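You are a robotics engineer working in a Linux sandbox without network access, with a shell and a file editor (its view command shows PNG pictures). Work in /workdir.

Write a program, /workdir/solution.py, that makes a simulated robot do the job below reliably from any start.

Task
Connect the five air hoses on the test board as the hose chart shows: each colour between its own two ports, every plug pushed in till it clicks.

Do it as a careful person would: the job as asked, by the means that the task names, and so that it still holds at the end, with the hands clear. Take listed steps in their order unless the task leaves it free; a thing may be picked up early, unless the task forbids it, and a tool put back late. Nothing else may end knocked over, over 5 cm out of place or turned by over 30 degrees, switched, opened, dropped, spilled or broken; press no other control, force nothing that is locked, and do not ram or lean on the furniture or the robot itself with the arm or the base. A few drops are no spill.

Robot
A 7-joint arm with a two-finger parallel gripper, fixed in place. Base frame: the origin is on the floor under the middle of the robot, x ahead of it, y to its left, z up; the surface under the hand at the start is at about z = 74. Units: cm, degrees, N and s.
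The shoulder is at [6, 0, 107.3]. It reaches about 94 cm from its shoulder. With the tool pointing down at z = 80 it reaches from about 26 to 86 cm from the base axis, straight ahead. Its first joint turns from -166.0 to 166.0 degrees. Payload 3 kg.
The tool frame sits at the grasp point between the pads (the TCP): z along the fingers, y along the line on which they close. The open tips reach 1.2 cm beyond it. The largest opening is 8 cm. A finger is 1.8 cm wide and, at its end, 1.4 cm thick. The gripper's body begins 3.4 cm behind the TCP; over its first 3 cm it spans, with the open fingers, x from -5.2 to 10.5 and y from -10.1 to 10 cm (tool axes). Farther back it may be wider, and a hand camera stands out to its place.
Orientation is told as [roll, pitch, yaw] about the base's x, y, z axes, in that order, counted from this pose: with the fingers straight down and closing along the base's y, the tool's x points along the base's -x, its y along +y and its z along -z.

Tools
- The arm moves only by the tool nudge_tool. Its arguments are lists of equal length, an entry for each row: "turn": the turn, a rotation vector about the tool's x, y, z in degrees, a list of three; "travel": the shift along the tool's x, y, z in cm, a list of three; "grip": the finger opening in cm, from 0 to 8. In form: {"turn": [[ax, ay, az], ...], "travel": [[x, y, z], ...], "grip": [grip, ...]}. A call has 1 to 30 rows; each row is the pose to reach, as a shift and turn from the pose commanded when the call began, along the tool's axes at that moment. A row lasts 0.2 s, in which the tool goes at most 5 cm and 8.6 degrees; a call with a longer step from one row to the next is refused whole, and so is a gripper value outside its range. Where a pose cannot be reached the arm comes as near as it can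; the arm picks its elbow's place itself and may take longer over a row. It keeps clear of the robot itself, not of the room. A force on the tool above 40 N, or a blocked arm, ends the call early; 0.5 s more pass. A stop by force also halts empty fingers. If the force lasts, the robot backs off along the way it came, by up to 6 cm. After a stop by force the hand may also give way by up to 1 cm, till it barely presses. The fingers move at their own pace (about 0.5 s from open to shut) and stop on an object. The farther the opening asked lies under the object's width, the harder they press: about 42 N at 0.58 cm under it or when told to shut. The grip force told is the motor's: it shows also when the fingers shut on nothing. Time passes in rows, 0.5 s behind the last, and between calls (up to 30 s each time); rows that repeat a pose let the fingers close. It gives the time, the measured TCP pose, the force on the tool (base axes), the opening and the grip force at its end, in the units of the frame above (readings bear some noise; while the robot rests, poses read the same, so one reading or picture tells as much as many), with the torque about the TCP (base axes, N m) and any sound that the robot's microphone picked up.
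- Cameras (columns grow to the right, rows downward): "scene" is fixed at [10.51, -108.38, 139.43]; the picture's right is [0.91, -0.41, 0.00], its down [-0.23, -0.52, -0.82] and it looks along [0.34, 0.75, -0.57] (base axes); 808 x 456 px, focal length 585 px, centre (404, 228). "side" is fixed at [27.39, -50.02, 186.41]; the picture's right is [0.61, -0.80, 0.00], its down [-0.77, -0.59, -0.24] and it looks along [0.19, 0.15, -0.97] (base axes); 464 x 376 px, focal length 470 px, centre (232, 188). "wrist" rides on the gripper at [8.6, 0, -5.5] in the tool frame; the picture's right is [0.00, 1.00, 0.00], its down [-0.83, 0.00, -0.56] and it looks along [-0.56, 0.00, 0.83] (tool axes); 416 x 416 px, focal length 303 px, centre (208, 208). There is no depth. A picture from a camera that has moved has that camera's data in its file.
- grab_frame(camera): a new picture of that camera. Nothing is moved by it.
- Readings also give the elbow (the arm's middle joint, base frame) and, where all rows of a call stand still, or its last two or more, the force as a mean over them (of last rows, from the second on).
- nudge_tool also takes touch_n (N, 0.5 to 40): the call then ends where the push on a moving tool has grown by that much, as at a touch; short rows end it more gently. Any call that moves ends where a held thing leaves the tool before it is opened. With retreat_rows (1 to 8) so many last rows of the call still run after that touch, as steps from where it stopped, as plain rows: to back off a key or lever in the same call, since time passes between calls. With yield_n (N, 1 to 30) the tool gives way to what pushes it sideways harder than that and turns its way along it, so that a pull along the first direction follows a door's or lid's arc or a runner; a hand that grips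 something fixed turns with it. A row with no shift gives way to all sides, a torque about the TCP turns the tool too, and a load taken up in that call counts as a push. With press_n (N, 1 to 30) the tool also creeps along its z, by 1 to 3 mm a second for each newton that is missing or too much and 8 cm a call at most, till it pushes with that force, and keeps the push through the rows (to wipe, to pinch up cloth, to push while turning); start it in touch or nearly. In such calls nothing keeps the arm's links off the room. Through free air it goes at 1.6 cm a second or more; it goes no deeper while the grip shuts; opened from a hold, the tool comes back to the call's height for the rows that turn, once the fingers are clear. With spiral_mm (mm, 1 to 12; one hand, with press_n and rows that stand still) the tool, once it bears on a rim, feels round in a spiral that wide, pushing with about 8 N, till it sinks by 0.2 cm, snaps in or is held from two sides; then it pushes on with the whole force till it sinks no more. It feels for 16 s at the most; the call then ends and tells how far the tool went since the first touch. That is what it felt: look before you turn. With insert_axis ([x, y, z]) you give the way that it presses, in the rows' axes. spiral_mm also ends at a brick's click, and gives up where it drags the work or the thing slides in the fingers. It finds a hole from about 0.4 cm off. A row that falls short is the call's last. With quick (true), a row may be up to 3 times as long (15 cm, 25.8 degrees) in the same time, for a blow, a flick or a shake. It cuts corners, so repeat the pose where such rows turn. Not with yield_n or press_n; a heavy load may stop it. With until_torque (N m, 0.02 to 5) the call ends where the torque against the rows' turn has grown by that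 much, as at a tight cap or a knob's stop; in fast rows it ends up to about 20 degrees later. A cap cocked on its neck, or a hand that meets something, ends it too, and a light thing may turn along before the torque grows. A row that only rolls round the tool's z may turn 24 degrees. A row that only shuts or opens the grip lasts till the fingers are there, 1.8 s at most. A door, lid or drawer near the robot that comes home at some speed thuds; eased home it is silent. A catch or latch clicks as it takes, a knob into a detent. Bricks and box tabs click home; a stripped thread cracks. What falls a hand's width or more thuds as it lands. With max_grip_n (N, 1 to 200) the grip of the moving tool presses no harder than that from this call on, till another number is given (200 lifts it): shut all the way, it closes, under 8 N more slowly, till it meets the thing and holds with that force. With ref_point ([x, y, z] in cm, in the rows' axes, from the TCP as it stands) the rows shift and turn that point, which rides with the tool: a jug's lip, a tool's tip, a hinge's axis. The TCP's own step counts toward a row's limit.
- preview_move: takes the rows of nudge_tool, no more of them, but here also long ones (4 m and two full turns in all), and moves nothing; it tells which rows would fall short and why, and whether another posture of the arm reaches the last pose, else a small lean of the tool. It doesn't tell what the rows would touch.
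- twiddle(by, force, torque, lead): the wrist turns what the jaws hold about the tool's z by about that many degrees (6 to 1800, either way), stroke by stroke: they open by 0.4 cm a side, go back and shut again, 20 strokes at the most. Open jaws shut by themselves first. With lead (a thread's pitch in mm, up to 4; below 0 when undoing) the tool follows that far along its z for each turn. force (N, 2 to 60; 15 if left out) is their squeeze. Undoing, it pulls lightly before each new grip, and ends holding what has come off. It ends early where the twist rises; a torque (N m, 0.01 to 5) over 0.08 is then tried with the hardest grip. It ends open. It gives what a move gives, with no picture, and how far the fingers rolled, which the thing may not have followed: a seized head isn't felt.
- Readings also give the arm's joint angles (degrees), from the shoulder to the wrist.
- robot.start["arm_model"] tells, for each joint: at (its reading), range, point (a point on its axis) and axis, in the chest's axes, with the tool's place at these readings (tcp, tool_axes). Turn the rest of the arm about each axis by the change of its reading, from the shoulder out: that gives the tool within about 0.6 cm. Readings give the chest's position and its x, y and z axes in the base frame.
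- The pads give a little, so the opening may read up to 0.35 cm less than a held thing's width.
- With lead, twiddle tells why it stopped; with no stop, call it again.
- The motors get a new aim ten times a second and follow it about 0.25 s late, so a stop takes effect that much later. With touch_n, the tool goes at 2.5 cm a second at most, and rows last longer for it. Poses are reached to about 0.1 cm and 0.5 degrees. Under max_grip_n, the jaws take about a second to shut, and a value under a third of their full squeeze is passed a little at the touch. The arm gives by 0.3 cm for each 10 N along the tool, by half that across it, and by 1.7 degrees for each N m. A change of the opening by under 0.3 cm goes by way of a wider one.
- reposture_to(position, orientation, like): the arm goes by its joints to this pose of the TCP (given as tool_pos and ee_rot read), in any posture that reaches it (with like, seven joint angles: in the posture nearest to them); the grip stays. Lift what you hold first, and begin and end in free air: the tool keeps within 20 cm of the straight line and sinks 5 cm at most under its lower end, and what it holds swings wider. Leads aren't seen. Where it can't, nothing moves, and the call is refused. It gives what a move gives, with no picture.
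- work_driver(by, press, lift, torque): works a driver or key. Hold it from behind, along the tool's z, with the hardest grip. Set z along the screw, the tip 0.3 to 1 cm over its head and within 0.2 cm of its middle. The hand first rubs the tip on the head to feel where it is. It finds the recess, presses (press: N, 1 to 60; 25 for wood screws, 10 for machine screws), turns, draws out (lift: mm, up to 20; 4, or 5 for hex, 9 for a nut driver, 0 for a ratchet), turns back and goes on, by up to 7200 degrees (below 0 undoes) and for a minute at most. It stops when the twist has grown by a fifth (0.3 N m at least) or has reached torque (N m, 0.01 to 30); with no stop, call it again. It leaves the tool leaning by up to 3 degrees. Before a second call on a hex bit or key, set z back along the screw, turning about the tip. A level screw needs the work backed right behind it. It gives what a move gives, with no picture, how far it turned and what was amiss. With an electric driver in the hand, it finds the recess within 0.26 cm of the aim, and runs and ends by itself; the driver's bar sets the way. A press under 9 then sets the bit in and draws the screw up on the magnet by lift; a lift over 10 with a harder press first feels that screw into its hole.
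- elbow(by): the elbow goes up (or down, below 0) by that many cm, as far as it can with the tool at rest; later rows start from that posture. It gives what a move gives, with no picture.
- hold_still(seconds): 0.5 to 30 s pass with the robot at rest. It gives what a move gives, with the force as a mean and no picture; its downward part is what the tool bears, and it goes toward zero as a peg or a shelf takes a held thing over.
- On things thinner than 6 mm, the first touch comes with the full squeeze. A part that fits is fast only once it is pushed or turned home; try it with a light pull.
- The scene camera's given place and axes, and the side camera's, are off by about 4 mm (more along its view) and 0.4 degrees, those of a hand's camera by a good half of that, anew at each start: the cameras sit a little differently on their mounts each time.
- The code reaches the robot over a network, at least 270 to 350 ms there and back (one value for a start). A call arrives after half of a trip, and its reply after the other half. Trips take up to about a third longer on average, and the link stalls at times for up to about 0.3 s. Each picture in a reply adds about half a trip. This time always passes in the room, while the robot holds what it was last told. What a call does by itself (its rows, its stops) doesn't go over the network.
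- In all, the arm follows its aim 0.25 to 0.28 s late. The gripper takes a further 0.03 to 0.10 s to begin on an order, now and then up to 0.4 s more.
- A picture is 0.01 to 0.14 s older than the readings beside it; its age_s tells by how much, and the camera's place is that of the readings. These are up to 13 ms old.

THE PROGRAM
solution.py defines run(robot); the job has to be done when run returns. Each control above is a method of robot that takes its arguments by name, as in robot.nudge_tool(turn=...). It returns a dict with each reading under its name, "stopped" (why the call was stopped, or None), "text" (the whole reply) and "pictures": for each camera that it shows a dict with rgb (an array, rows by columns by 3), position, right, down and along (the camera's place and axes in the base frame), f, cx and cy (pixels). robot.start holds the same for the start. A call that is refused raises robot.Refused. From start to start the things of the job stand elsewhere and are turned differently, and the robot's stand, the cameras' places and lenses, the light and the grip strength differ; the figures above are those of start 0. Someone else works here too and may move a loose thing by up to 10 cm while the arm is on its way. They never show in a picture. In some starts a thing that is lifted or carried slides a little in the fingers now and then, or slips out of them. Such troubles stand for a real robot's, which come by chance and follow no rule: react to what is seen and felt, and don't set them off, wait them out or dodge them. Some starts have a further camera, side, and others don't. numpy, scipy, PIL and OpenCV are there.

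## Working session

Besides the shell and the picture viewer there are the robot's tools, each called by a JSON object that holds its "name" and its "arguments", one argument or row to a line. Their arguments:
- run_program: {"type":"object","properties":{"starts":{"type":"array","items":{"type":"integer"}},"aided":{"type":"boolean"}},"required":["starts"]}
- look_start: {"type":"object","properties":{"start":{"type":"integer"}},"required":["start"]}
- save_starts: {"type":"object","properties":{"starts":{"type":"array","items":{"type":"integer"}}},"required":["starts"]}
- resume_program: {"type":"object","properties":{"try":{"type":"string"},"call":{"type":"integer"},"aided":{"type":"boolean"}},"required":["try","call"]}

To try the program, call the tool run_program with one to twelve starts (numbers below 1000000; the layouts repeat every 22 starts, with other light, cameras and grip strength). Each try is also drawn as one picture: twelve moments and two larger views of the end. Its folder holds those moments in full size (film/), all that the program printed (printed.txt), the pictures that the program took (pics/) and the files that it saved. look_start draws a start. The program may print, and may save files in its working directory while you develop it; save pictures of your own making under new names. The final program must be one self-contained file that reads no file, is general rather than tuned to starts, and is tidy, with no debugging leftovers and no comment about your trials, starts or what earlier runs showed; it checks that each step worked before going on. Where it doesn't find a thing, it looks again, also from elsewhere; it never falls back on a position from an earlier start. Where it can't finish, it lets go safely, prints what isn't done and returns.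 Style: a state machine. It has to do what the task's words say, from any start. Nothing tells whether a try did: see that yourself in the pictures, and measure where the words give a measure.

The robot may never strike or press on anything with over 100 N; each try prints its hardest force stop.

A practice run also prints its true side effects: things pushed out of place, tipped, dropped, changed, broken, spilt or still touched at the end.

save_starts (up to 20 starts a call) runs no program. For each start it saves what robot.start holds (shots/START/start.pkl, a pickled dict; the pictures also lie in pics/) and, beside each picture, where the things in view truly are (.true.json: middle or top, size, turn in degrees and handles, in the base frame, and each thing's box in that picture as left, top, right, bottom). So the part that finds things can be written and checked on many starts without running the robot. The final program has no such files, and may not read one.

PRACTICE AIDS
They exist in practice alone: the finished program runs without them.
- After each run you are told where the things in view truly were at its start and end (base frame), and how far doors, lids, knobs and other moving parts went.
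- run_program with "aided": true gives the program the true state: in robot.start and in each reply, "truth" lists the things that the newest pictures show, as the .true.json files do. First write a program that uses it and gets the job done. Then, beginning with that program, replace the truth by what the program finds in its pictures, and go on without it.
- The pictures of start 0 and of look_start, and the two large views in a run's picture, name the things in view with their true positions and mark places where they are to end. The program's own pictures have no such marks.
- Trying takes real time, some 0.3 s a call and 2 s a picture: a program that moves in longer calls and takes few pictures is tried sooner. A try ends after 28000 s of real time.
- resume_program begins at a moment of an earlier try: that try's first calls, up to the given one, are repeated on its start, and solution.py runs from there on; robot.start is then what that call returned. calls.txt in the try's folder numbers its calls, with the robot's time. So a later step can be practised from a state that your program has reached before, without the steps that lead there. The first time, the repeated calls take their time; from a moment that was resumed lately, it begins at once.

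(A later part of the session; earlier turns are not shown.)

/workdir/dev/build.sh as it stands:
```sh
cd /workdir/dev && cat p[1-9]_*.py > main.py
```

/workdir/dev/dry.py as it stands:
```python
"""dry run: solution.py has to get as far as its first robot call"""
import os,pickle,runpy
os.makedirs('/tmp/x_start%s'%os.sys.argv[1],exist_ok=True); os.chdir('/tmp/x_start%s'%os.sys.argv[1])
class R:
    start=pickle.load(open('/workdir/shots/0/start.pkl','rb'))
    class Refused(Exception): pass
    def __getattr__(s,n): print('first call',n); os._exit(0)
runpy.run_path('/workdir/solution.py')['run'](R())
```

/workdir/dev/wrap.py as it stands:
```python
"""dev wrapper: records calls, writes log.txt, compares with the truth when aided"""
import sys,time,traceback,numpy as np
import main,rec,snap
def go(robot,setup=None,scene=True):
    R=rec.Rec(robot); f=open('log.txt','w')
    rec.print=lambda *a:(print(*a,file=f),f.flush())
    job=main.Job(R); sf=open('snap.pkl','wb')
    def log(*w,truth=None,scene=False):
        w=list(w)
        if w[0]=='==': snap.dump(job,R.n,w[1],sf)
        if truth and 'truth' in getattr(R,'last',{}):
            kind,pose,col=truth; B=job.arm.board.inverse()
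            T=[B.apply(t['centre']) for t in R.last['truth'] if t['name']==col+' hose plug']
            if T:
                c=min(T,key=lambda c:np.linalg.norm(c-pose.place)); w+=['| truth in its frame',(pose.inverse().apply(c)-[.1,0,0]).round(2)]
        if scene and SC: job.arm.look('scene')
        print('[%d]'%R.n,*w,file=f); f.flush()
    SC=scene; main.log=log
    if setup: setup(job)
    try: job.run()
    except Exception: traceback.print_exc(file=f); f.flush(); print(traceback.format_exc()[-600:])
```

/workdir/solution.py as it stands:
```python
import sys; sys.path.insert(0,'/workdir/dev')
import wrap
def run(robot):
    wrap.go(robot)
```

{"name": "run_program", "arguments": {
  "starts": [153,161,1203,1205,1207,1209,1211,1213,1215,1217,1219,1221]
}}

```text
start 153: the program ran to its end; ended at 953 s after 324 calls; force stops 0; side effects: none; picture: runs/042_start153/film.png
truly, at the start (base frame, cm): blue air hose middle [60.5, 24.0, 74.4]; blue hose plug middle [49.0, 37.1, 74.6], turned 41.0 degrees; blue hose plug middle [72.0, 11.0, 74.6], turned 41.0 degrees; blue air hose middle [29.2, 62.5, 74.4]; blue hose plug middle [16.5, 74.4, 74.6], turned 47.0 degrees; blue hose plug middle [41.9, 50.6, 74.6], turned 47.0 degrees; red air hose middle [69.7, 24.6, 74.4]; red hose plug middle [58.3, 37.7, 74.6], turned 41.0 degrees; red hose plug middle [81.1, 11.5, 74.6], turned 41.0 degrees; yellow air hose middle [27.4, 55.7, 74.4]; yellow hose plug middle [13.3, 65.9, 74.6], turned 54.0 degrees; yellow hose plug middle [41.5, 45.5, 74.6], turned 54.0 degrees; green air hose middle [44.8, 60.0, 74.4]; green hose plug middle [36.8, 75.5, 74.6], turned 27.0 degrees; green hose plug middle [52.8, 44.6, 74.6], turned 27.0 degrees
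truly, at the end (base frame, cm): blue air hose middle [27.3, 46.3, 86.9]; blue hose plug middle [32.2, 40.7, 80.4], turned -45.0 degrees; blue hose plug middle [26.5, 46.3, 80.0], turned 4.0 degrees; blue air hose middle [21.8, 38.5, 89.2]; blue hose plug middle [19.8, 39.7, 80.0], turned -30.0 degrees; blue hose plug middle [25.5, 33.9, 80.4], turned -21.0 degrees; red air hose middle [43.5, 30.9, 83.7]; red hose plug middle [35.4, 37.5, 80.4], turned -105.0 degrees; red hose plug middle [45.5, 27.3, 80.8], turned 136.0 degrees; yellow air hose middle [46.3, 27.7, 87.8]; yellow hose plug middle [50.7, 22.1, 80.8], turned -41.0 degrees; yellow hose plug middle [38.6, 34.3, 80.4], turned 74.0 degrees; green air hose middle [36.8, 25.5, 88.0]; green hose plug middle [39.4, 19.9, 80.8], turned -40.0 degrees; green hose plug middle [28.6, 30.8, 80.4], turned 75.0 degrees
All five hoses are connected.

start 161: the program ran to its end; ended at 1286 s after 387 calls; force stops 1, the hardest at 40 N; side effects: none; picture: runs/042_start161/film.png
truly, at the start (base frame, cm): blue air hose middle [51.4, -45.5, 74.4]; blue hose plug middle [50.9, -28.1, 74.6], turned 2.0 degrees; blue hose plug middle [52.0, -62.9, 74.6], turned 2.0 degrees; blue air hose middle [57.7, -8.8, 74.4]; blue hose plug middle [55.7, 8.5, 74.6], turned 7.0 degrees; blue hose plug middle [59.7, -26.1, 74.6], turned 7.0 degrees; red air hose middle [55.4, -47.1, 74.4]; red hose plug middle [55.3, -29.7, 74.6], turned 0.0 degrees; red hose plug middle [55.5, -64.5, 74.6], turned 0.0 degrees; yellow air hose middle [50.4, -4.5, 74.4]; yellow hose plug middle [49.6, 12.9, 74.6], turned 3.0 degrees; yellow hose plug middle [51.3, -21.9, 74.6], turned 3.0 degrees; green air hose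 middle [59.2, 5.1, 74.4]; green hose plug middle [58.5, 22.5, 74.6], turned 2.0 degrees; green hose plug middle [60.0, -12.3, 74.6], turned 2.0 degrees
truly, at the end (base frame, cm): blue air hose middle [41.8, -6.4, 87.5]; blue hose plug middle [41.5, -14.0, 80.4], turned -151.0 degrees; blue hose plug middle [41.5, -6.0, 80.0], turned -32.0 degrees; blue air hose middle [32.7, -8.4, 89.1]; blue hose plug middle [32.0, -14.0, 80.4], turned 118.0 degrees; blue hose plug middle [32.0, -6.0, 80.0], turned 134.0 degrees; red air hose middle [42.7, -28.9, 83.8]; red hose plug middle [41.5, -32.8, 80.8], turned -89.0 degrees; red hose plug middle [41.5, -18.5, 80.4], turned 16.0 degrees; yellow air hose middle [42.3, -33.3, 87.8]; yellow hose plug middle [41.5, -40.2, 80.8], turned -84.0 degrees; yellow hose plug middle [41.5, -23.0, 80.4], turned 28.0 degrees; green air hose middle [33.9, -27.4, 88.4]; green hose plug middle [32.0, -33.8, 80.8], turned -79.0 degrees; green hose plug middle [32.0, -18.5, 80.4], turned 31.0 degrees
AIR 2: the plug did not go in
All five hoses are connected.

start 1203: the program ran to its end; ended at 1108 s after 359 calls; force stops 0; side effects: none; picture: runs/042_start1203/film.png
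truly, at the start (base frame, cm): blue air hose middle [53.9, 52.3, 74.4]; blue hose plug middle [36.8, 55.5, 74.6], turned 80.0 degrees; blue hose plug middle [71.1, 49.2, 74.6], turned 80.0 degrees; blue air hose middle [8.4, 56.9, 74.4]; blue hose plug middle [-9.0, 58.6, 74.6], turned 84.0 degrees; blue hose plug middle [25.7, 55.2, 74.6], turned 84.0 degrees; red air hose middle [45.1, 65.2, 74.4]; red hose plug middle [28.0, 62.2, 74.6], turned 100.0 degrees; red hose plug middle [62.3, 68.1, 74.6], turned 100.0 degrees; yellow air hose middle [0.1, 54.3, 74.4]; yellow hose plug middle [-17.2, 53.2, 74.6], turned 93.0 degrees; yellow hose plug middle [17.5, 55.3, 74.6], turned 93.0 degrees; green air hose middle [3.4, 64.1, 74.4]; green hose plug middle [-14.0, 62.9, 74.6], turned 94.0 degrees; green hose plug middle [20.8, 65.4, 74.6], turned 94.0 degrees
truly, at the end (base frame, cm): blue air hose middle [6.0, 47.3, 86.5]; blue hose plug middle [14.0, 46.6, 80.4], turned -60.0 degrees; blue hose plug middle [6.0, 46.5, 80.0], turned 59.0 degrees; blue air hose middle [7.8, 36.8, 89.1]; blue hose plug middle [14.0, 37.0, 80.4], turned -155.0 degrees; blue hose plug middle [6.0, 37.0, 80.0], turned 141.0 degrees; red air hose middle [28.6, 47.8, 83.3]; red hose plug middle [32.8, 46.5, 80.8], turned 16.0 degrees; red hose plug middle [18.5, 46.5, 80.4], turned 94.0 degrees; yellow air hose middle [33.2, 47.2, 87.9]; yellow hose plug middle [40.2, 46.5, 80.8], turned 7.0 degrees; yellow hose plug middle [23.0, 46.5, 80.4], turned 120.0 degrees; green air hose middle [27.5, 39.2, 88.2]; green hose plug middle [33.7, 37.0, 80.8], turned 10.0 degrees; green hose plug middle [18.5, 37.0, 80.4], turned 119.0 degrees
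All five hoses are connected.

start 1205: the program ran to its end; ended at 951 s after 323 calls; force stops 0; side effects: none; picture: runs/042_start1205/film.png
truly, at the start (base frame, cm): blue air hose middle [74.7, 26.5, 74.4]; blue hose plug middle [61.1, 37.4, 74.6], turned 51.0 degrees; blue hose plug middle [88.2, 15.6, 74.6], turned 51.0 degrees; blue air hose middle [46.4, 53.2, 74.4]; blue hose plug middle [38.3, 68.7, 74.6], turned 27.0 degrees; blue hose plug middle [54.4, 37.8, 74.6], turned 27.0 degrees; red air hose middle [75.1, 15.1, 74.4]; red hose plug middle [63.4, 27.9, 74.6], turned 42.0 degrees; red hose plug middle [86.9, 2.3, 74.6], turned 42.0 degrees; yellow air hose middle [39.1, 48.4, 74.4]; yellow hose plug middle [27.5, 61.4, 74.6], turned 42.0 degrees; yellow hose plug middle [50.6, 35.4, 74.6], turned 42.0 degrees; green air hose middle [37.2, 58.9, 74.4]; green hose plug middle [25.0, 71.3, 74.6], turned 45.0 degrees; green hose plug middle [49.4, 46.4, 74.7], turned 45.0 degrees
truly, at the end (base frame, cm): blue air hose middle [34.2, 39.1, 86.6]; blue hose plug middle [39.3, 33.6, 80.4], turned -48.0 degrees; blue hose plug middle [33.6, 39.2, 80.0], turned 13.0 degrees; blue air hose middle [28.0, 31.2, 89.0]; blue hose plug middle [26.9, 32.5, 79.9], turned -65.0 degrees; blue hose plug middle [32.5, 26.9, 80.4], turned -19.0 degrees; red air hose middle [50.5, 24.0, 83.3]; red hose plug middle [52.5, 20.3, 80.8], turned -44.0 degrees; red hose plug middle [42.4, 30.4, 80.4], turned 75.0 degrees; yellow air hose middle [53.4, 20.5, 87.7]; yellow hose plug middle [57.8, 15.1, 80.8], turned -40.0 degrees; yellow hose plug middle [45.6, 27.2, 80.4], turned 74.0 degrees; green air hose middle [43.5, 18.8, 88.3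]; green hose plug middle [46.5, 12.9, 80.8], turned -34.0 degrees; green hose plug middle [35.7, 23.7, 80.4], turned 74.0 degrees
All five hoses are connected.

start 1207: the program ran to its end; ended at 1311 s after 402 calls; force stops 0; side effects: none; picture: runs/042_start1207/film.png
truly, at the start (base frame, cm): blue air hose middle [29.4, 66.9, 75.0]; blue hose plug middle [15.7, 70.6, 74.7], turned 98.0 degrees; blue hose plug middle [30.9, 53.6, 74.8], turned 156.0 degrees; blue air hose middle [13.6, 67.6, 74.4]; blue hose plug middle [-3.8, 67.5, 74.6], turned 91.0 degrees; blue hose plug middle [31.0, 68.3, 74.6], turned 93.0 degrees; red air hose middle [47.1, 57.1, 74.4]; red hose plug middle [29.6, 57.1, 74.6], turned 87.0 degrees; red hose plug middle [64.5, 57.7, 74.6], turned 92.0 degrees; yellow air hose middle [6.1, 59.2, 74.8]; yellow hose plug middle [-11.0, 57.0, 74.7], turned 105.0 degrees; yellow hose plug middle [23.1, 56.7, 74.7], turned -105.0 degrees; green air hose middle [9.2, 56.1, 74.4]; green hose plug middle [-7.6, 51.5, 74.6], turned 99.0 degrees; green hose plug middle [25.3, 62.4, 74.6], turned 114.0 degrees
truly, at the end (base frame, cm): blue air hose middle [16.5, 45.8, 88.7]; blue hose plug middle [19.0, 46.6, 80.4], turned 112.0 degrees; blue hose plug middle [11.0, 46.5, 80.0], turned -53.0 degrees; blue air hose middle [12.9, 37.7, 89.1]; blue hose plug middle [19.0, 37.0, 80.4], turned -161.0 degrees; blue hose plug middle [10.9, 37.1, 80.0], turned 165.0 degrees; red air hose middle [33.4, 47.6, 83.4]; red hose plug middle [23.5, 46.5, 80.4], turned -59.0 degrees; red hose plug middle [37.8, 46.5, 80.8], turned -172.0 degrees; yellow air hose middle [37.8, 47.7, 87.8]; yellow hose plug middle [45.2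, 46.5, 80.8], turned 70.0 degrees; yellow hose plug middle [28.0, 46.5, 80.4], turned 60.0 degrees; green air hose middle [32.3, 38.7, 88.6]; green hose plug middle [38.8, 37.0, 80.8], turned 14.0 degrees; green hose plug middle [23.5, 37.0, 80.4], turned 149.0 degrees
LIFT A: the arm stopped short: stopped in row 13: the held thing left the tool; the commanded pose is now the measured one
All five hoses are connected.

start 1209: the program ran to its end; ended at 977 s after 323 calls; force stops 0; side effects: none; picture: runs/042_start1209/film.png
truly, at the start (base frame, cm): blue air hose middle [60.5, 24.1, 74.4]; blue hose plug middle [49.0, 37.1, 74.6], turned 41.0 degrees; blue hose plug middle [72.0, 11.0, 74.6], turned 41.0 degrees; blue air hose middle [29.2, 62.5, 74.4]; blue hose plug middle [16.4, 74.4, 74.6], turned 47.0 degrees; blue hose plug middle [41.9, 50.6, 74.6], turned 47.0 degrees; red air hose middle [69.7, 24.6, 74.4]; red hose plug middle [58.2, 37.7, 74.6], turned 41.0 degrees; red hose plug middle [81.1, 11.5, 74.6], turned 41.0 degrees; yellow air hose middle [27.4, 55.7, 74.4]; yellow hose plug middle [13.3, 65.9, 74.6], turned 54.0 degrees; yellow hose plug middle [41.5, 45.5, 74.6], turned 54.0 degrees; green air hose middle [44.8, 60.1, 74.4]; green hose plug middle [36.8, 75.5, 74.6], turned 27.0 degrees; green hose plug middle [52.8, 44.6, 74.6], turned 27.0 degrees
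truly, at the end (base frame, cm): blue air hose middle [27.3, 46.3, 86.8]; blue hose plug middle [32.2, 40.7, 80.4], turned -67.0 degrees; blue hose plug middle [26.5, 46.3, 80.0], turned 4.0 degrees; blue air hose middle [20.9, 38.3, 89.0]; blue hose plug middle [19.8, 39.6, 79.9], turned -83.0 degrees; blue hose plug middle [25.4, 33.9, 80.4], turned -20.0 degrees; red air hose middle [43.3, 31.2, 83.1]; red hose plug middle [35.4, 37.5, 80.4], turned -105.0 degrees; red hose plug middle [45.5, 27.3, 80.8], turned 149.0 degrees; yellow air hose middle [46.1, 27.5, 88.0]; yellow hose plug middle [50.7, 22.1, 80.8], turned -42.0 degrees; yellow hose plug middle [38.5, 34.3, 80.4], turned 75.0 degrees; green air hose middle [36.6, 26.0, 88.3]; green hose plug middle [39.4, 19.9, 80.8], turned -28.0 degrees; green hose plug middle [28.6, 30.8, 80.4], turned 75.0 degrees
All five hoses are connected.

start 1211: the program ran to its end; ended at 957 s after 325 calls; force stops 0; side effects: none; picture: runs/042_start1211/film.png
truly, at the start (base frame, cm): blue air hose middle [64.2, 20.4, 74.4]; blue hose plug middle [53.2, 33.9, 74.6], turned 39.0 degrees; blue hose plug middle [75.2, 7.0, 74.6], turned 39.0 degrees; blue air hose middle [36.6, 57.7, 74.5]; blue hose plug middle [30.2, 73.4, 74.7], turned 7.0 degrees; blue hose plug middle [47.2, 44.1, 74.6], turned 46.0 degrees; red air hose middle [69.0, 29.1, 74.4]; red hose plug middle [54.9, 39.2, 74.6], turned 55.0 degrees; red hose plug middle [83.2, 19.0, 74.6], turned 55.0 degrees; yellow air hose middle [27.9, 58.6, 74.4]; yellow hose plug middle [15.1, 70.4, 74.6], turned 52.0 degrees; yellow hose plug middle [39.1, 45.4, 74.6], turned 37.0 degrees; green air hose middle [38.4, 60.2, 74.3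]; green hose plug middle [26.6, 72.9, 74.7], turned 47.0 degrees; green hose plug middle [50.1, 47.3, 74.6], turned 43.0 degrees
truly, at the end (base frame, cm): blue air hose middle [26.8, 46.2, 86.4]; blue hose plug middle [32.2, 40.7, 80.4], turned -44.0 degrees; blue hose plug middle [26.5, 46.3, 80.0], turned 13.0 degrees; blue air hose middle [20.5, 37.9, 88.9]; blue hose plug middle [19.8, 39.6, 80.0], turned -84.0 degrees; blue hose plug middle [25.5, 33.9, 80.4], turned -8.0 degrees; red air hose middle [43.4, 31.2, 83.4]; red hose plug middle [45.4, 27.4, 80.8], turned -43.0 degrees; red hose plug middle [35.4, 37.5, 80.4], turned 77.0 degrees; yellow air hose middle [46.3, 27.5, 87.8]; yellow hose plug middle [38.6, 34.3, 80.4], turned -106.0 degrees; yellow hose plug middle [50.7, 22.1, 80.8], turned 140.0 degrees; green air hose middle [37.5, 25.5, 86.7]; green hose plug middle [28.6, 30.7, 80.4], turned -106.0 degrees; green hose plug middle [39.4, 20.0, 80.8], turned 147.0 degrees
All five hoses are connected.

start 1213: the program ran to its end; ended at 1089 s after 348 calls; force stops 0; side effects: none; picture: runs/042_start1213/film.png
truly, at the start (base frame, cm): blue air hose middle [51.3, 33.2, 74.4]; blue hose plug middle [38.8, 45.2, 74.6], turned 46.0 degrees; blue hose plug middle [63.9, 21.2, 74.6], turned 46.0 degrees; blue air hose middle [26.4, 66.3, 74.4]; blue hose plug middle [14.1, 78.6, 74.6], turned 45.0 degrees; blue hose plug middle [38.7, 54.1, 74.6], turned 45.0 degrees; red air hose middle [60.6, 36.2, 74.4]; red hose plug middle [45.7, 45.2, 74.6], turned 59.0 degrees; red hose plug middle [75.5, 27.2, 74.6], turned 59.0 degrees; yellow air hose middle [36.7, 60.1, 74.4]; yellow hose plug middle [23.4,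 71.2, 74.6], turned 50.0 degrees; yellow hose plug middle [50.1, 49.0, 74.6], turned 50.0 degrees; green air hose middle [31.6, 70.8, 74.4]; green hose plug middle [18.9, 82.6, 74.6], turned 47.0 degrees; green hose plug middle [44.4, 59.0, 74.6], turned 47.0 degrees
truly, at the end (base frame, cm): blue air hose middle [19.8, 53.6, 86.3]; blue hose plug middle [25.1, 47.7, 80.4], turned -74.0 degrees; blue hose plug middle [19.5, 53.4, 80.0], turned 16.0 degrees; blue air hose middle [13.7, 45.2, 88.9]; blue hose plug middle [12.7, 46.7, 80.0], turned -85.0 degrees; blue hose plug middle [18.4, 41.0, 80.4], turned -19.0 degrees; red air hose middle [36.6, 38.2, 85.8]; red hose plug middle [38.4, 34.4, 80.8], turned -42.0 degrees; red hose plug middle [28.3, 44.5, 80.4], turned 66.0 degrees; yellow air hose middle [39.5, 35.0, 87.7]; yellow hose plug middle [31.5, 41.4, 80.4], turned -135.0 degrees; yellow hose plug middle [43.6, 29.2, 80.8], turned 142.0 degrees; green air hose middle [29.1, 33.1, 88.6]; green hose plug middle [32.4, 27.0, 80.8], turned -29.0 degrees; green hose plug middle [21.6, 37.8, 80.4], turned 74.0 degrees
All five hoses are connected.

start 1215: the program ran to its end; ended at 1111 s after 363 calls; force stops 0; side effects: none; picture: runs/042_start1215/film.png
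truly, at the start (base frame, cm): blue air hose middle [46.7, 55.1, 74.4]; blue hose plug middle [29.3, 55.2, 74.6], turned 90.0 degrees; blue hose plug middle [64.1, 55.0, 74.6], turned 90.0 degrees; blue air hose middle [-4.3, 58.2, 74.4]; blue hose plug middle [-21.7, 58.5, 74.6], turned 89.0 degrees; blue hose plug middle [13.1, 57.9, 74.6], turned 89.0 degrees; red air hose middle [39.0, 60.1, 74.4]; red hose plug middle [21.6, 60.0, 74.6], turned 90.0 degrees; red hose plug middle [56.4, 60.2, 74.6], turned 90.0 degrees; yellow air hose middle [3.3, 54.2, 74.4]; yellow hose plug middle [-14.0, 52.6, 74.6], turned 95.0 degrees; yellow hose plug middle [20.6, 55.7, 74.6], turned 95.0 degrees; green air hose middle [9.1, 64.9, 74.4]; green hose plug middle [-8.2, 65.5, 74.6], turned 88.0 degrees; green hose plug middle [26.5, 64.3, 74.6], turned 88.0 degrees
truly, at the end (base frame, cm): blue air hose middle [7.6, 46.3, 88.1]; blue hose plug middle [6.0, 46.5, 80.0], turned -120.0 degrees; blue hose plug middle [14.0, 46.5, 80.4], turned 179.0 degrees; blue air hose middle [7.9, 36.9, 89.1]; blue hose plug middle [14.0, 37.0, 80.4], turned -155.0 degrees; blue hose plug middle [6.0, 37.0, 80.0], turned 153.0 degrees; red air hose middle [25.8, 47.1, 89.3]; red hose plug middle [32.8, 46.5, 80.8], turned 0.0 degrees; red hose plug middle [18.5, 46.5, 80.4], turned 89.0 degrees; yellow air hose middle [33.2, 47.1, 87.4]; yellow hose plug middle [40.2, 46.5, 80.8], turned 5.0 degrees; yellow hose plug middle [23.0, 46.5, 80.4], turned 92.0 degrees; green air hose middle [27.2, 38.9, 88.6]; green hose plug middle [33.8, 37.0, 80.8], turned 15.0 degrees; green hose plug middle [18.5, 37.0, 80.4], turned 135.0 degrees
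All five hoses are connected.

start 1217: the program ran to its end; ended at 1178 s after 375 calls; force stops 0; side effects: none; picture: runs/042_start1217/film.png
truly, at the start (base frame, cm): blue air hose middle [51.4, -45.5, 74.4]; blue hose plug middle [50.9, -28.1, 74.6], turned 2.0 degrees; blue hose plug middle [52.0, -62.9, 74.6], turned 2.0 degrees; blue air hose middle [57.7, -8.8, 74.4]; blue hose plug middle [55.7, 8.5, 74.6], turned 7.0 degrees; blue hose plug middle [59.7, -26.1, 74.6], turned 7.0 degrees; red air hose middle [55.4, -47.1, 74.4]; red hose plug middle [55.3, -29.7, 74.6], turned 0.0 degrees; red hose plug middle [55.5, -64.5, 74.6], turned 0.0 degrees; yellow air hose middle [50.4, -4.5, 74.4]; yellow hose plug middle [49.6, 12.9, 74.6], turned 3.0 degrees; yellow hose plug middle [51.3, -21.9, 74.6], turned 3.0 degrees; green air hose middle [59.2, 5.1, 74.4]; green hose plug middle [58.5, 22.5, 74.6], turned 2.0 degrees; green hose plug middle [60.0, -12.3, 74.6], turned 2.0 degrees; hose chart middle [75.6, -13.2, 87.3], turned -84.0 degrees
truly, at the end (base frame, cm): blue air hose middle [41.1, -6.1, 86.7]; blue hose plug middle [41.5, -13.9, 80.4], turned -146.0 degrees; blue hose plug middle [41.5, -6.0, 80.0], turned -21.0 degrees; blue air hose middle [33.2, -9.2, 89.2]; blue hose plug middle [32.0, -14.0, 80.4], turned 114.0 degrees; blue hose plug middle [32.0, -6.0, 80.0], turned 132.0 degrees; red air hose middle [42.7, -29.0, 83.7]; red hose plug middle [41.5, -32.8, 80.8], turned -91.0 degrees; red hose plug middle [41.5, -18.6, 80.4], turned 29.0 degrees; yellow air hose middle [42.4, -33.3, 87.8]; yellow hose plug middle [41.5, -40.2, 80.8], turned -84.0 degrees; yellow hose plug middle [41.5, -23.0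, 80.4], turned 29.0 degrees; green air hose middle [33.9, -27.4, 88.4]; green hose plug middle [32.0, -33.8, 80.8], turned -80.0 degrees; green hose plug middle [32.0, -18.5, 80.4], turned 30.0 degrees
All five hoses are connected.

start 1219: the program ran to its end; ended at 1333 s after 467 calls; force stops 0; side effects: none; picture: runs/042_start1219/film.png
truly, at the start (base frame, cm): blue air hose middle [67.8, 29.7, 74.5]; blue hose plug middle [51.3, 32.2, 74.7], turned 93.0 degrees; blue hose plug middle [82.7, 21.2, 74.6], turned 51.0 degrees; blue air hose middle [29.0, 62.7, 74.4]; blue hose plug middle [16.2, 74.4, 74.6], turned 48.0 degrees; blue hose plug middle [41.9, 51.0, 74.6], turned 48.0 degrees; red air hose middle [63.5, 30.1, 74.4]; red hose plug middle [50.1, 41.0, 74.6], turned 56.0 degrees; red hose plug middle [75.7, 17.7, 74.6], turned 42.0 degrees; yellow air hose middle [29.8, 55.6, 74.4]; yellow hose plug middle [17.1, 67.5, 74.6], turned 47.0 degrees; yellow hose plug middle [42.6, 43.8, 74.6], turned 47.0 degrees; green air hose middle [44.9, 56.6, 74.4]; green hose plug middle [34.1, 70.3, 74.6], turned 39.0 degrees; green hose plug middle [55.7, 43.0, 74.6], turned 39.0 degrees
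truly, at the end (base frame, cm): blue air hose middle [27.0, 46.2, 86.5]; blue hose plug middle [32.2, 40.6, 80.4], turned -42.0 degrees; blue hose plug middle [26.5, 46.3, 80.0], turned 14.0 degrees; blue air hose middle [20.8, 38.2, 89.0]; blue hose plug middle [25.5, 33.9, 80.4], turned 160.0 degrees; blue hose plug middle [19.8, 39.6, 80.0], turned 96.0 degrees; red air hose middle [43.5, 31.0, 83.8]; red hose plug middle [35.4, 37.4, 80.4], turned -105.0 degrees; red hose plug middle [45.5, 27.4, 80.8], turned 136.0 degrees; yellow air hose middle [46.4, 28.3, 87.8]; yellow hose plug middle [50.7, 22.1, 80.8], turned -9.0 degrees; yellow hose plug middle [38.6, 34.3, 80.4], turned 46.0 degrees; green air hose middle [37.7, 25.4, 86.1]; green hose plug middle [28.7, 30.7, 80.4], turned -105.0 degrees; green hose plug middle [39.4, 19.9, 80.8], turned 141.0 degrees
LIFT UP: found no green plug that the hand can get at
AIR 2: the arm stopped short: stopped in row 7: the held thing left the tool; the commanded pose is now the measured one
All five hoses are connected.

start 1221: the program ran to its end; ended at 1059 s after 353 calls; force stops 0; side effects: none; picture: runs/042_start1221/film.png
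truly, at the start (base frame, cm): blue air hose middle [51.6, -49.9, 74.4]; blue hose plug middle [51.5, -32.5, 74.6], turned 0.0 degrees; blue hose plug middle [51.7, -67.3, 74.6], turned 0.0 degrees; blue air hose middle [64.7, -12.6, 74.4]; blue hose plug middle [66.4, 4.7, 74.6], turned -6.0 degrees; blue hose plug middle [62.9, -29.9, 74.6], turned -6.0 degrees; red air hose middle [57.8, -50.9, 74.4]; red hose plug middle [58.9, -33.6, 74.6], turned -4.0 degrees; red hose plug middle [56.8, -68.3, 74.6], turned -4.0 degrees; yellow air hose middle [52.1, -7.9, 74.4]; yellow hose plug middle [50.1, 9.4, 74.6], turned 7.0 degrees; yellow hose plug middle [54.2, -25.1, 74.6], turned 7.0 degrees; green air hose middle [60.6, 0.4, 74.4]; green hose plug middle [59.9, 17.8, 74.6], turned 2.0 degrees; green hose plug middle [61.3, -17.0, 74.6], turned 2.0 degrees
truly, at the end (base frame, cm): blue air hose middle [42.1, -6.2, 87.2]; blue hose plug middle [41.5, -14.0, 80.4], turned -145.0 degrees; blue hose plug middle [41.5, -6.0, 80.0], turned -40.0 degrees; blue air hose middle [33.0, -8.2, 89.1]; blue hose plug middle [32.0, -14.0, 80.4], turned 102.0 degrees; blue hose plug middle [32.0, -6.0, 80.0], turned 75.0 degrees; red air hose middle [42.9, -28.7, 84.2]; red hose plug middle [41.5, -32.8, 80.8], turned -89.0 degrees; red hose plug middle [41.5, -18.6, 80.4], turned 29.0 degrees; yellow air hose middle [43.0, -33.0, 87.7]; yellow hose plug middle [41.5, -40.2, 80.8], turned -54.0 degrees; yellow hose plug middle [41.5, -23.0, 80.4], turned 28.0 degrees; green air hose middle [33.7, -27.0, 88.8]; green hose plug middle [32.0, -33.8, 80.8], turned -74.0 degrees; green hose plug middle [32.0, -18.5, 80.4], turned 63.0 degrees
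PUSH P: found no way for the arm
All five hoses are connected.
```

```bash
cd /workdir/dev; cp main.py old/main_042.py; awk '/== inspect .* AIR 2/{p=1} /== find_plug .* LIFT A/{p=0} p' ../runs/042_start161/log.txt | grep -vE "swing|loose|== (take|carry|next_step)" | cut -c1-260 | head -40; echo; grep -B12 -A8 "found no green" ../runs/042_start1219/log.txt | grep -v swing | cut -c1-330 | head -30; echo; grep -B6 -A8 "found no way for" ../runs/042_start1221/log.txt | cut -c1-260
```

```text
[153] == inspect 493.0 AIR 2
[158]   close [17.45 26.46  1.03] 18.9 7.2 0.91 0.0 True
[158]   grasp 0.0 0.0 0 46.0 [-0.45  0.    0.75] [ 0. -1.  0.] 3.2
[160]   down 0.12 [-0.1 -0.2  0. ]
[161]   width 1.38 26.5
[162]   held -0.36 -0.14 1.38
[163] == push 531.0 AIR 2
[164]   held -0.36 -0.23 1.38
  [166 nudge_tool t=548.4] ['stopped in row 3: it sank and bears again, or is held from two sides; the commanded pose is now the measured one']
[166]   pushed [0.15 0.51 1.23] aside 0.53 tip 0.10 tail -0.11 False [-0.   0.5  7.4] 548.4
[168]   held -0.5 None 1.38
  [170 nudge_tool t=558.1] ['stopped in row 3: it sank and bears again, or is held from two sides; the commanded pose is now the measured one']
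[170]   pushed [-0.15 -0.27  1.52] aside -0.30 tip 0.55 tail -0.11 False [-0.9 -0.1  6. ] 558.1
[171]   again [-0.18 -0.43  1.37] False [-1.3 -2.9 18.4] 560.6
[173]   held -0.5 None 1.38
  [175 nudge_tool t=578.7] ['stopped in row 3: it sank and bears again, or is held from two sides; the commanded pose is now the measured one']
[175]   pushed [-0.32 -0.8   0.79] aside -0.86 tip 0.85 tail -0.11 False [-1.3 -0.8  8. ] 578.7
[177] SETBACK the plug did not go in
[177] == put_aside 581.0 AIR 2
[179] == withdraw 600.9 AIR 2
[183]   out
[183] == find_plug 615.8 AIR 2
[189]   plan ['blue plug at [14.3 25.3  0.9]'] ('blue plug at [14.3 25.3  0.9]', np.float64(3.8), np.float64(0.0)) []
[189] == inspect 626.1 AIR 2
[194]   close [14.29 25.29  1.14] 5.8 22.0 0.96 0.0 True
[194]   grasp 1.6666666666666667 0.0 0 42.0 [-0.45  0.    0.96] [ 0. -1.  0.] 3.2
[196]   down 0.18 [ 0.9 -0.4  0.1]
[197]   width 1.31 25.5
[198]   held -0.24 -0.2 1.31
[199] == push 665.1 AIR 2
[200]   held -0.24 -0.14 1.35
  [202 nudge_tool t=673.3] ['heard: snap', 'stopped in row 3: it sank and bears again, or is held from two sides; the commanded pose is now the measured one']
[202]   pushed [0.05 0.21 1.19] aside 0.21 tip 0.00 tail -0.16 True [-0.6  1.8  5. ] 673.3
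[202] == let_go 673.3 AIR 2
[206]   stands [0.03 0.   1.09] 0.97
[208]   out

[62] == next_step 158.1 PUSHER IN
[62] == find_plug 158.1 LIFT UP
[71]   loose ['b [12.7 -9.   0.6] 140 0 0.94', 'b [ 26.9 -38.5   1. ] -85 3 0.92', 'b [19.1 11.1  0.6] -86 0 0.92', 'b [17.5 45.6  0.6] 94 0 0.84', 'g [23.3 -4.3  0.6] -97 0 0.97', 'g [27.2 30.   0.6] 83 0 0.96', 'r [18.  -2.   0.6] 100 0 0.96', 'r [ 19.5 -36.2   0.6] -93 0 0.93']
[71]   plan ['green plug at [23.3 -4.3  0.6]', 'green plug at [27.2 30.   0.6]'] None []
[86]   loose ['b [ 26.9 -38.9   0.6] -86 0 0.94', 'b [19.1 11.   0.6] -86 0 0.93', 'b [12.6 -9.1  0.6] 140 0 0.92', 'b [17.5 45.6  0.6] 95 0 0.91', 'g [27.2 30.   0.6] 82 0 0.96', 'g [23.3 -4.4  0.6] -98 0 0.95', 'y [  9.3 -43.1   1. ] -78 18 0.93', 'r [ 19.5 -36.4   0.6] -94 0 0.96', 'r [18.  -2.   0.6] 100 0 0.94']
[86]   plan ['green plug at [27.2 30.   0.6]', 'green plug at [23.3 -4.4  0.6]'] None []
 [ 80.   9.  29. 102. -33.  90. -52.]] 197.1
[108]   loose ['b [19.1 11.   0.6] -87 0 0.94', 'b [ 26.9 -38.9   0.6] -85 0 0.94', 'b [17.5 45.6  0.6] 94 0 0.92', 'b [12.6 -9.1  0.6] 139 0 0.92', 'g [27.2 30.   0.6] 82 0 0.96', 'g [23.3 -4.3  0.6] -94 0 0.96', 'y [  9.3 -43.1   1. ] -78 18 0.94', 'r [17.9 -2.   0.6] 99 0 0.95', 'r [ 19.5 -36.3   0.6] -92 0 0.95', 'r [ 5.1 -2
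[108]   plan ['green plug at [27.2 30.   0.6]', 'green plug at [23.3 -4.3  0.6]'] None []
[108] == find_hose 237.5 LIFT UP
[109] SETBACK found no green plug that the hand can get at
[109] == withdraw 237.5 LIFT UP
[113]   out
[113] == next_step 251.4 LIFT UP
[113] == find_plug 251.4 LIFT UP
[122]   loose ['b [12.7 -9.   0.6] 140 0 0.94', 'b [ 26.9 -38.6   0.9] -85 3 0.92', 'b [19.1 11.1  0.6] -86 0 0.92', 'b [17.5 45.6  0.6] 94 0 0.85', 'g [23.3 -4.4  0.6] -98 0 0.97', 'g [27.2 30.   0.6] 83 0 0.96', 'r [18.  -2.   0.6] 100 0 0.96', 'r [ 19.5 -36.2   0.8] -93 3 0.93']
[122]   plan ['green plug at [23.3 -4.4  0.6]', 'green plug at [27.2 30.   0.6]'] None []
[137]   loose ['b [ 26.9 -38.9   0.6] -86 0 0.94', 'b [19.1 11.1  0.6] -86 0 0.92', 'b [12.6 -9.1  0.6] 140 0 0.92', 'b [17.5 45.6  0.6] 95 0 0.90', 'g [27.2 30.   0.6] 82 0 0.96', 'g [23.3 -4.4  0.6] -97 0 0.95', 'y [  9.3 -43.1   1. ] -78 17 0.94', 'r [ 19.5 -36.4   0.6] -94 0 0.96', 'r [18.  -2.   0.6] 100 0 0.94']
[137]   plan ['green plug at [27.2 30.   0.6]', 'green plug at [23.3 -4.4  0.6]'] None []

  REFUSED reposture_to it found no way there; nothing moved
[253]   swing [-34. -48.  62. 162. 110.  43.  79.] [[-44. -45.  50. 141. 108.  59.  85.]
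 [-35. -53.  65. 163. 113.  52.  83.]] 788.3
  REFUSED reposture_to it found no way there; nothing moved
  REFUSED reposture_to it found no way there; nothing moved
  REFUSED reposture_to it found no way there; nothing moved
[260] SETBACK found no way for the arm
[260] == withdraw 793.7 PUSH P
[264]   out
[264] == next_step 799.4 PUSH P
[264] == find_plug 799.4 PUSH P
[264]   swing [-33. -46.  59. 157. 111.  48.  82.] [[-11. -27.  32. 137.  41.  51.  10.]
 [ 33.  -6.   8. 119. -28.  86. -52.]] 799.4
[271]   loose ['b [15.7 43.5  1. ] 45 5 0.97']
[271]   plan ['blue plug at [15.7 43.5  1. ]'] ('blue plug at [15.7 43.5  1. ]', np.float64(2.2), np.float64(8.333333333333334)) []
```

```bash
cd /workdir; ls; ls dev | head -100; wc -l dev/main.py dev/final.py solution.py
```

```text
dev
pics
runs
shots
solution.py
start0
v
__pycache__
ba0.py
board0.py
boards.pkl
build.sh
charts.pkl
close.pkl
close.py
dbg.py
dry.py
e1.py
e2.py
ed.py
exp1.py
fin.py
final.py
fm.py
heldset.py
ikm.py
ins.pkl
ins.py
k1.py
k2.py
k3.py
kin0.py
lay.py
lays.pkl
lays.py
lg.py
lib0.py
main.py
mont.py
o1.txt
o2.txt
old
ortho.py
p1_geometry.py
p2_arm.py
p3_board.py
p4_plugs.py
p5_room.py
p6_plan.py
p7_job.py
pic.py
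rec.py
res.py
resnap.py
scen.py
sheet.py
show.py
show3.sh
snap.py
sol_wrap.py
strip.py
syn.py
t1.py
t10.py
t11.py
t12.py
t13.py
t14.py
t15.py
t16.py
t17.py
t18.py
t19.py
t20.py
t21.py
t22.py
t23.py
t24.py
t25.py
t26.py
t27.py
t27_19.pkl
t27_21.pkl
t28.py
t3.py
t30.py
t31.py
t32.py
t33.py
t34.py
t35.py
t36.py
t37.py
t38.py
t39.py
t4.py
t40.py
t41.py
t42.py
t43.py
t44.py
t45.py
t46.py
t47.py
t48.py
t49.py
t5.py
  2220 dev/main.py
  2193 dev/final.py
     4 solution.py
  4417 total
```

```bash
cd /workdir/dev; export OMP_NUM_THREADS=1; sh build.sh; python strip.py; cp final.py ../solution.py; cmp main.py old/main_042.py && echo same; diff final.py old/final_041.py; timeout 500 python -u dry.py 0 | tail -20
```

```text
unused __matmul__
unused __str__
2195 lines
same
1664,1666c1664
<     MAX_SHIFTS = 8  # of a hose whose plug is out of reach
<     MAX_TIDYING = 4  # shifts of a hose that only lies too near another
<     MAX_PUSHES = 3  # with one grasp
---
>     MAX_SHIFTS = 5
1899c1897
<                         and self.shifts[step] < self.MAX_TIDYING):
---
>                         and self.shifts[step] < self.MAX_SHIFTS):
1964,1965c1962
<             patience = self.MAX_TIDYING if self.approach else self.MAX_SHIFTS
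<             if plugs and self.shifts[self.step] < patience and (
---
>             if plugs and self.shifts[self.step] < self.MAX_SHIFTS and (
1974c1971
<                 self.shifts[self.step] = max(self.shifts[self.step], self.MAX_TIDYING)
---
>                 self.shifts[self.step] = self.MAX_SHIFTS
2091,2092c2088,2089
<         tips, tilts, tilt = cycle((0.45, -0.9)), cycle((-0.5, 0.5)), 0.0
<         for _ in range(self.MAX_PUSHES):
---
>         tips, tilts, tilt = cycle((0.45, -0.9, 0.45)), cycle((-0.5, 0.5, 0.0)), 0.0
>         for _ in range(7):
2113a2111,2112
>             if abs(seat.tip) > 1.5:
>                 break
first call grab_frame
```

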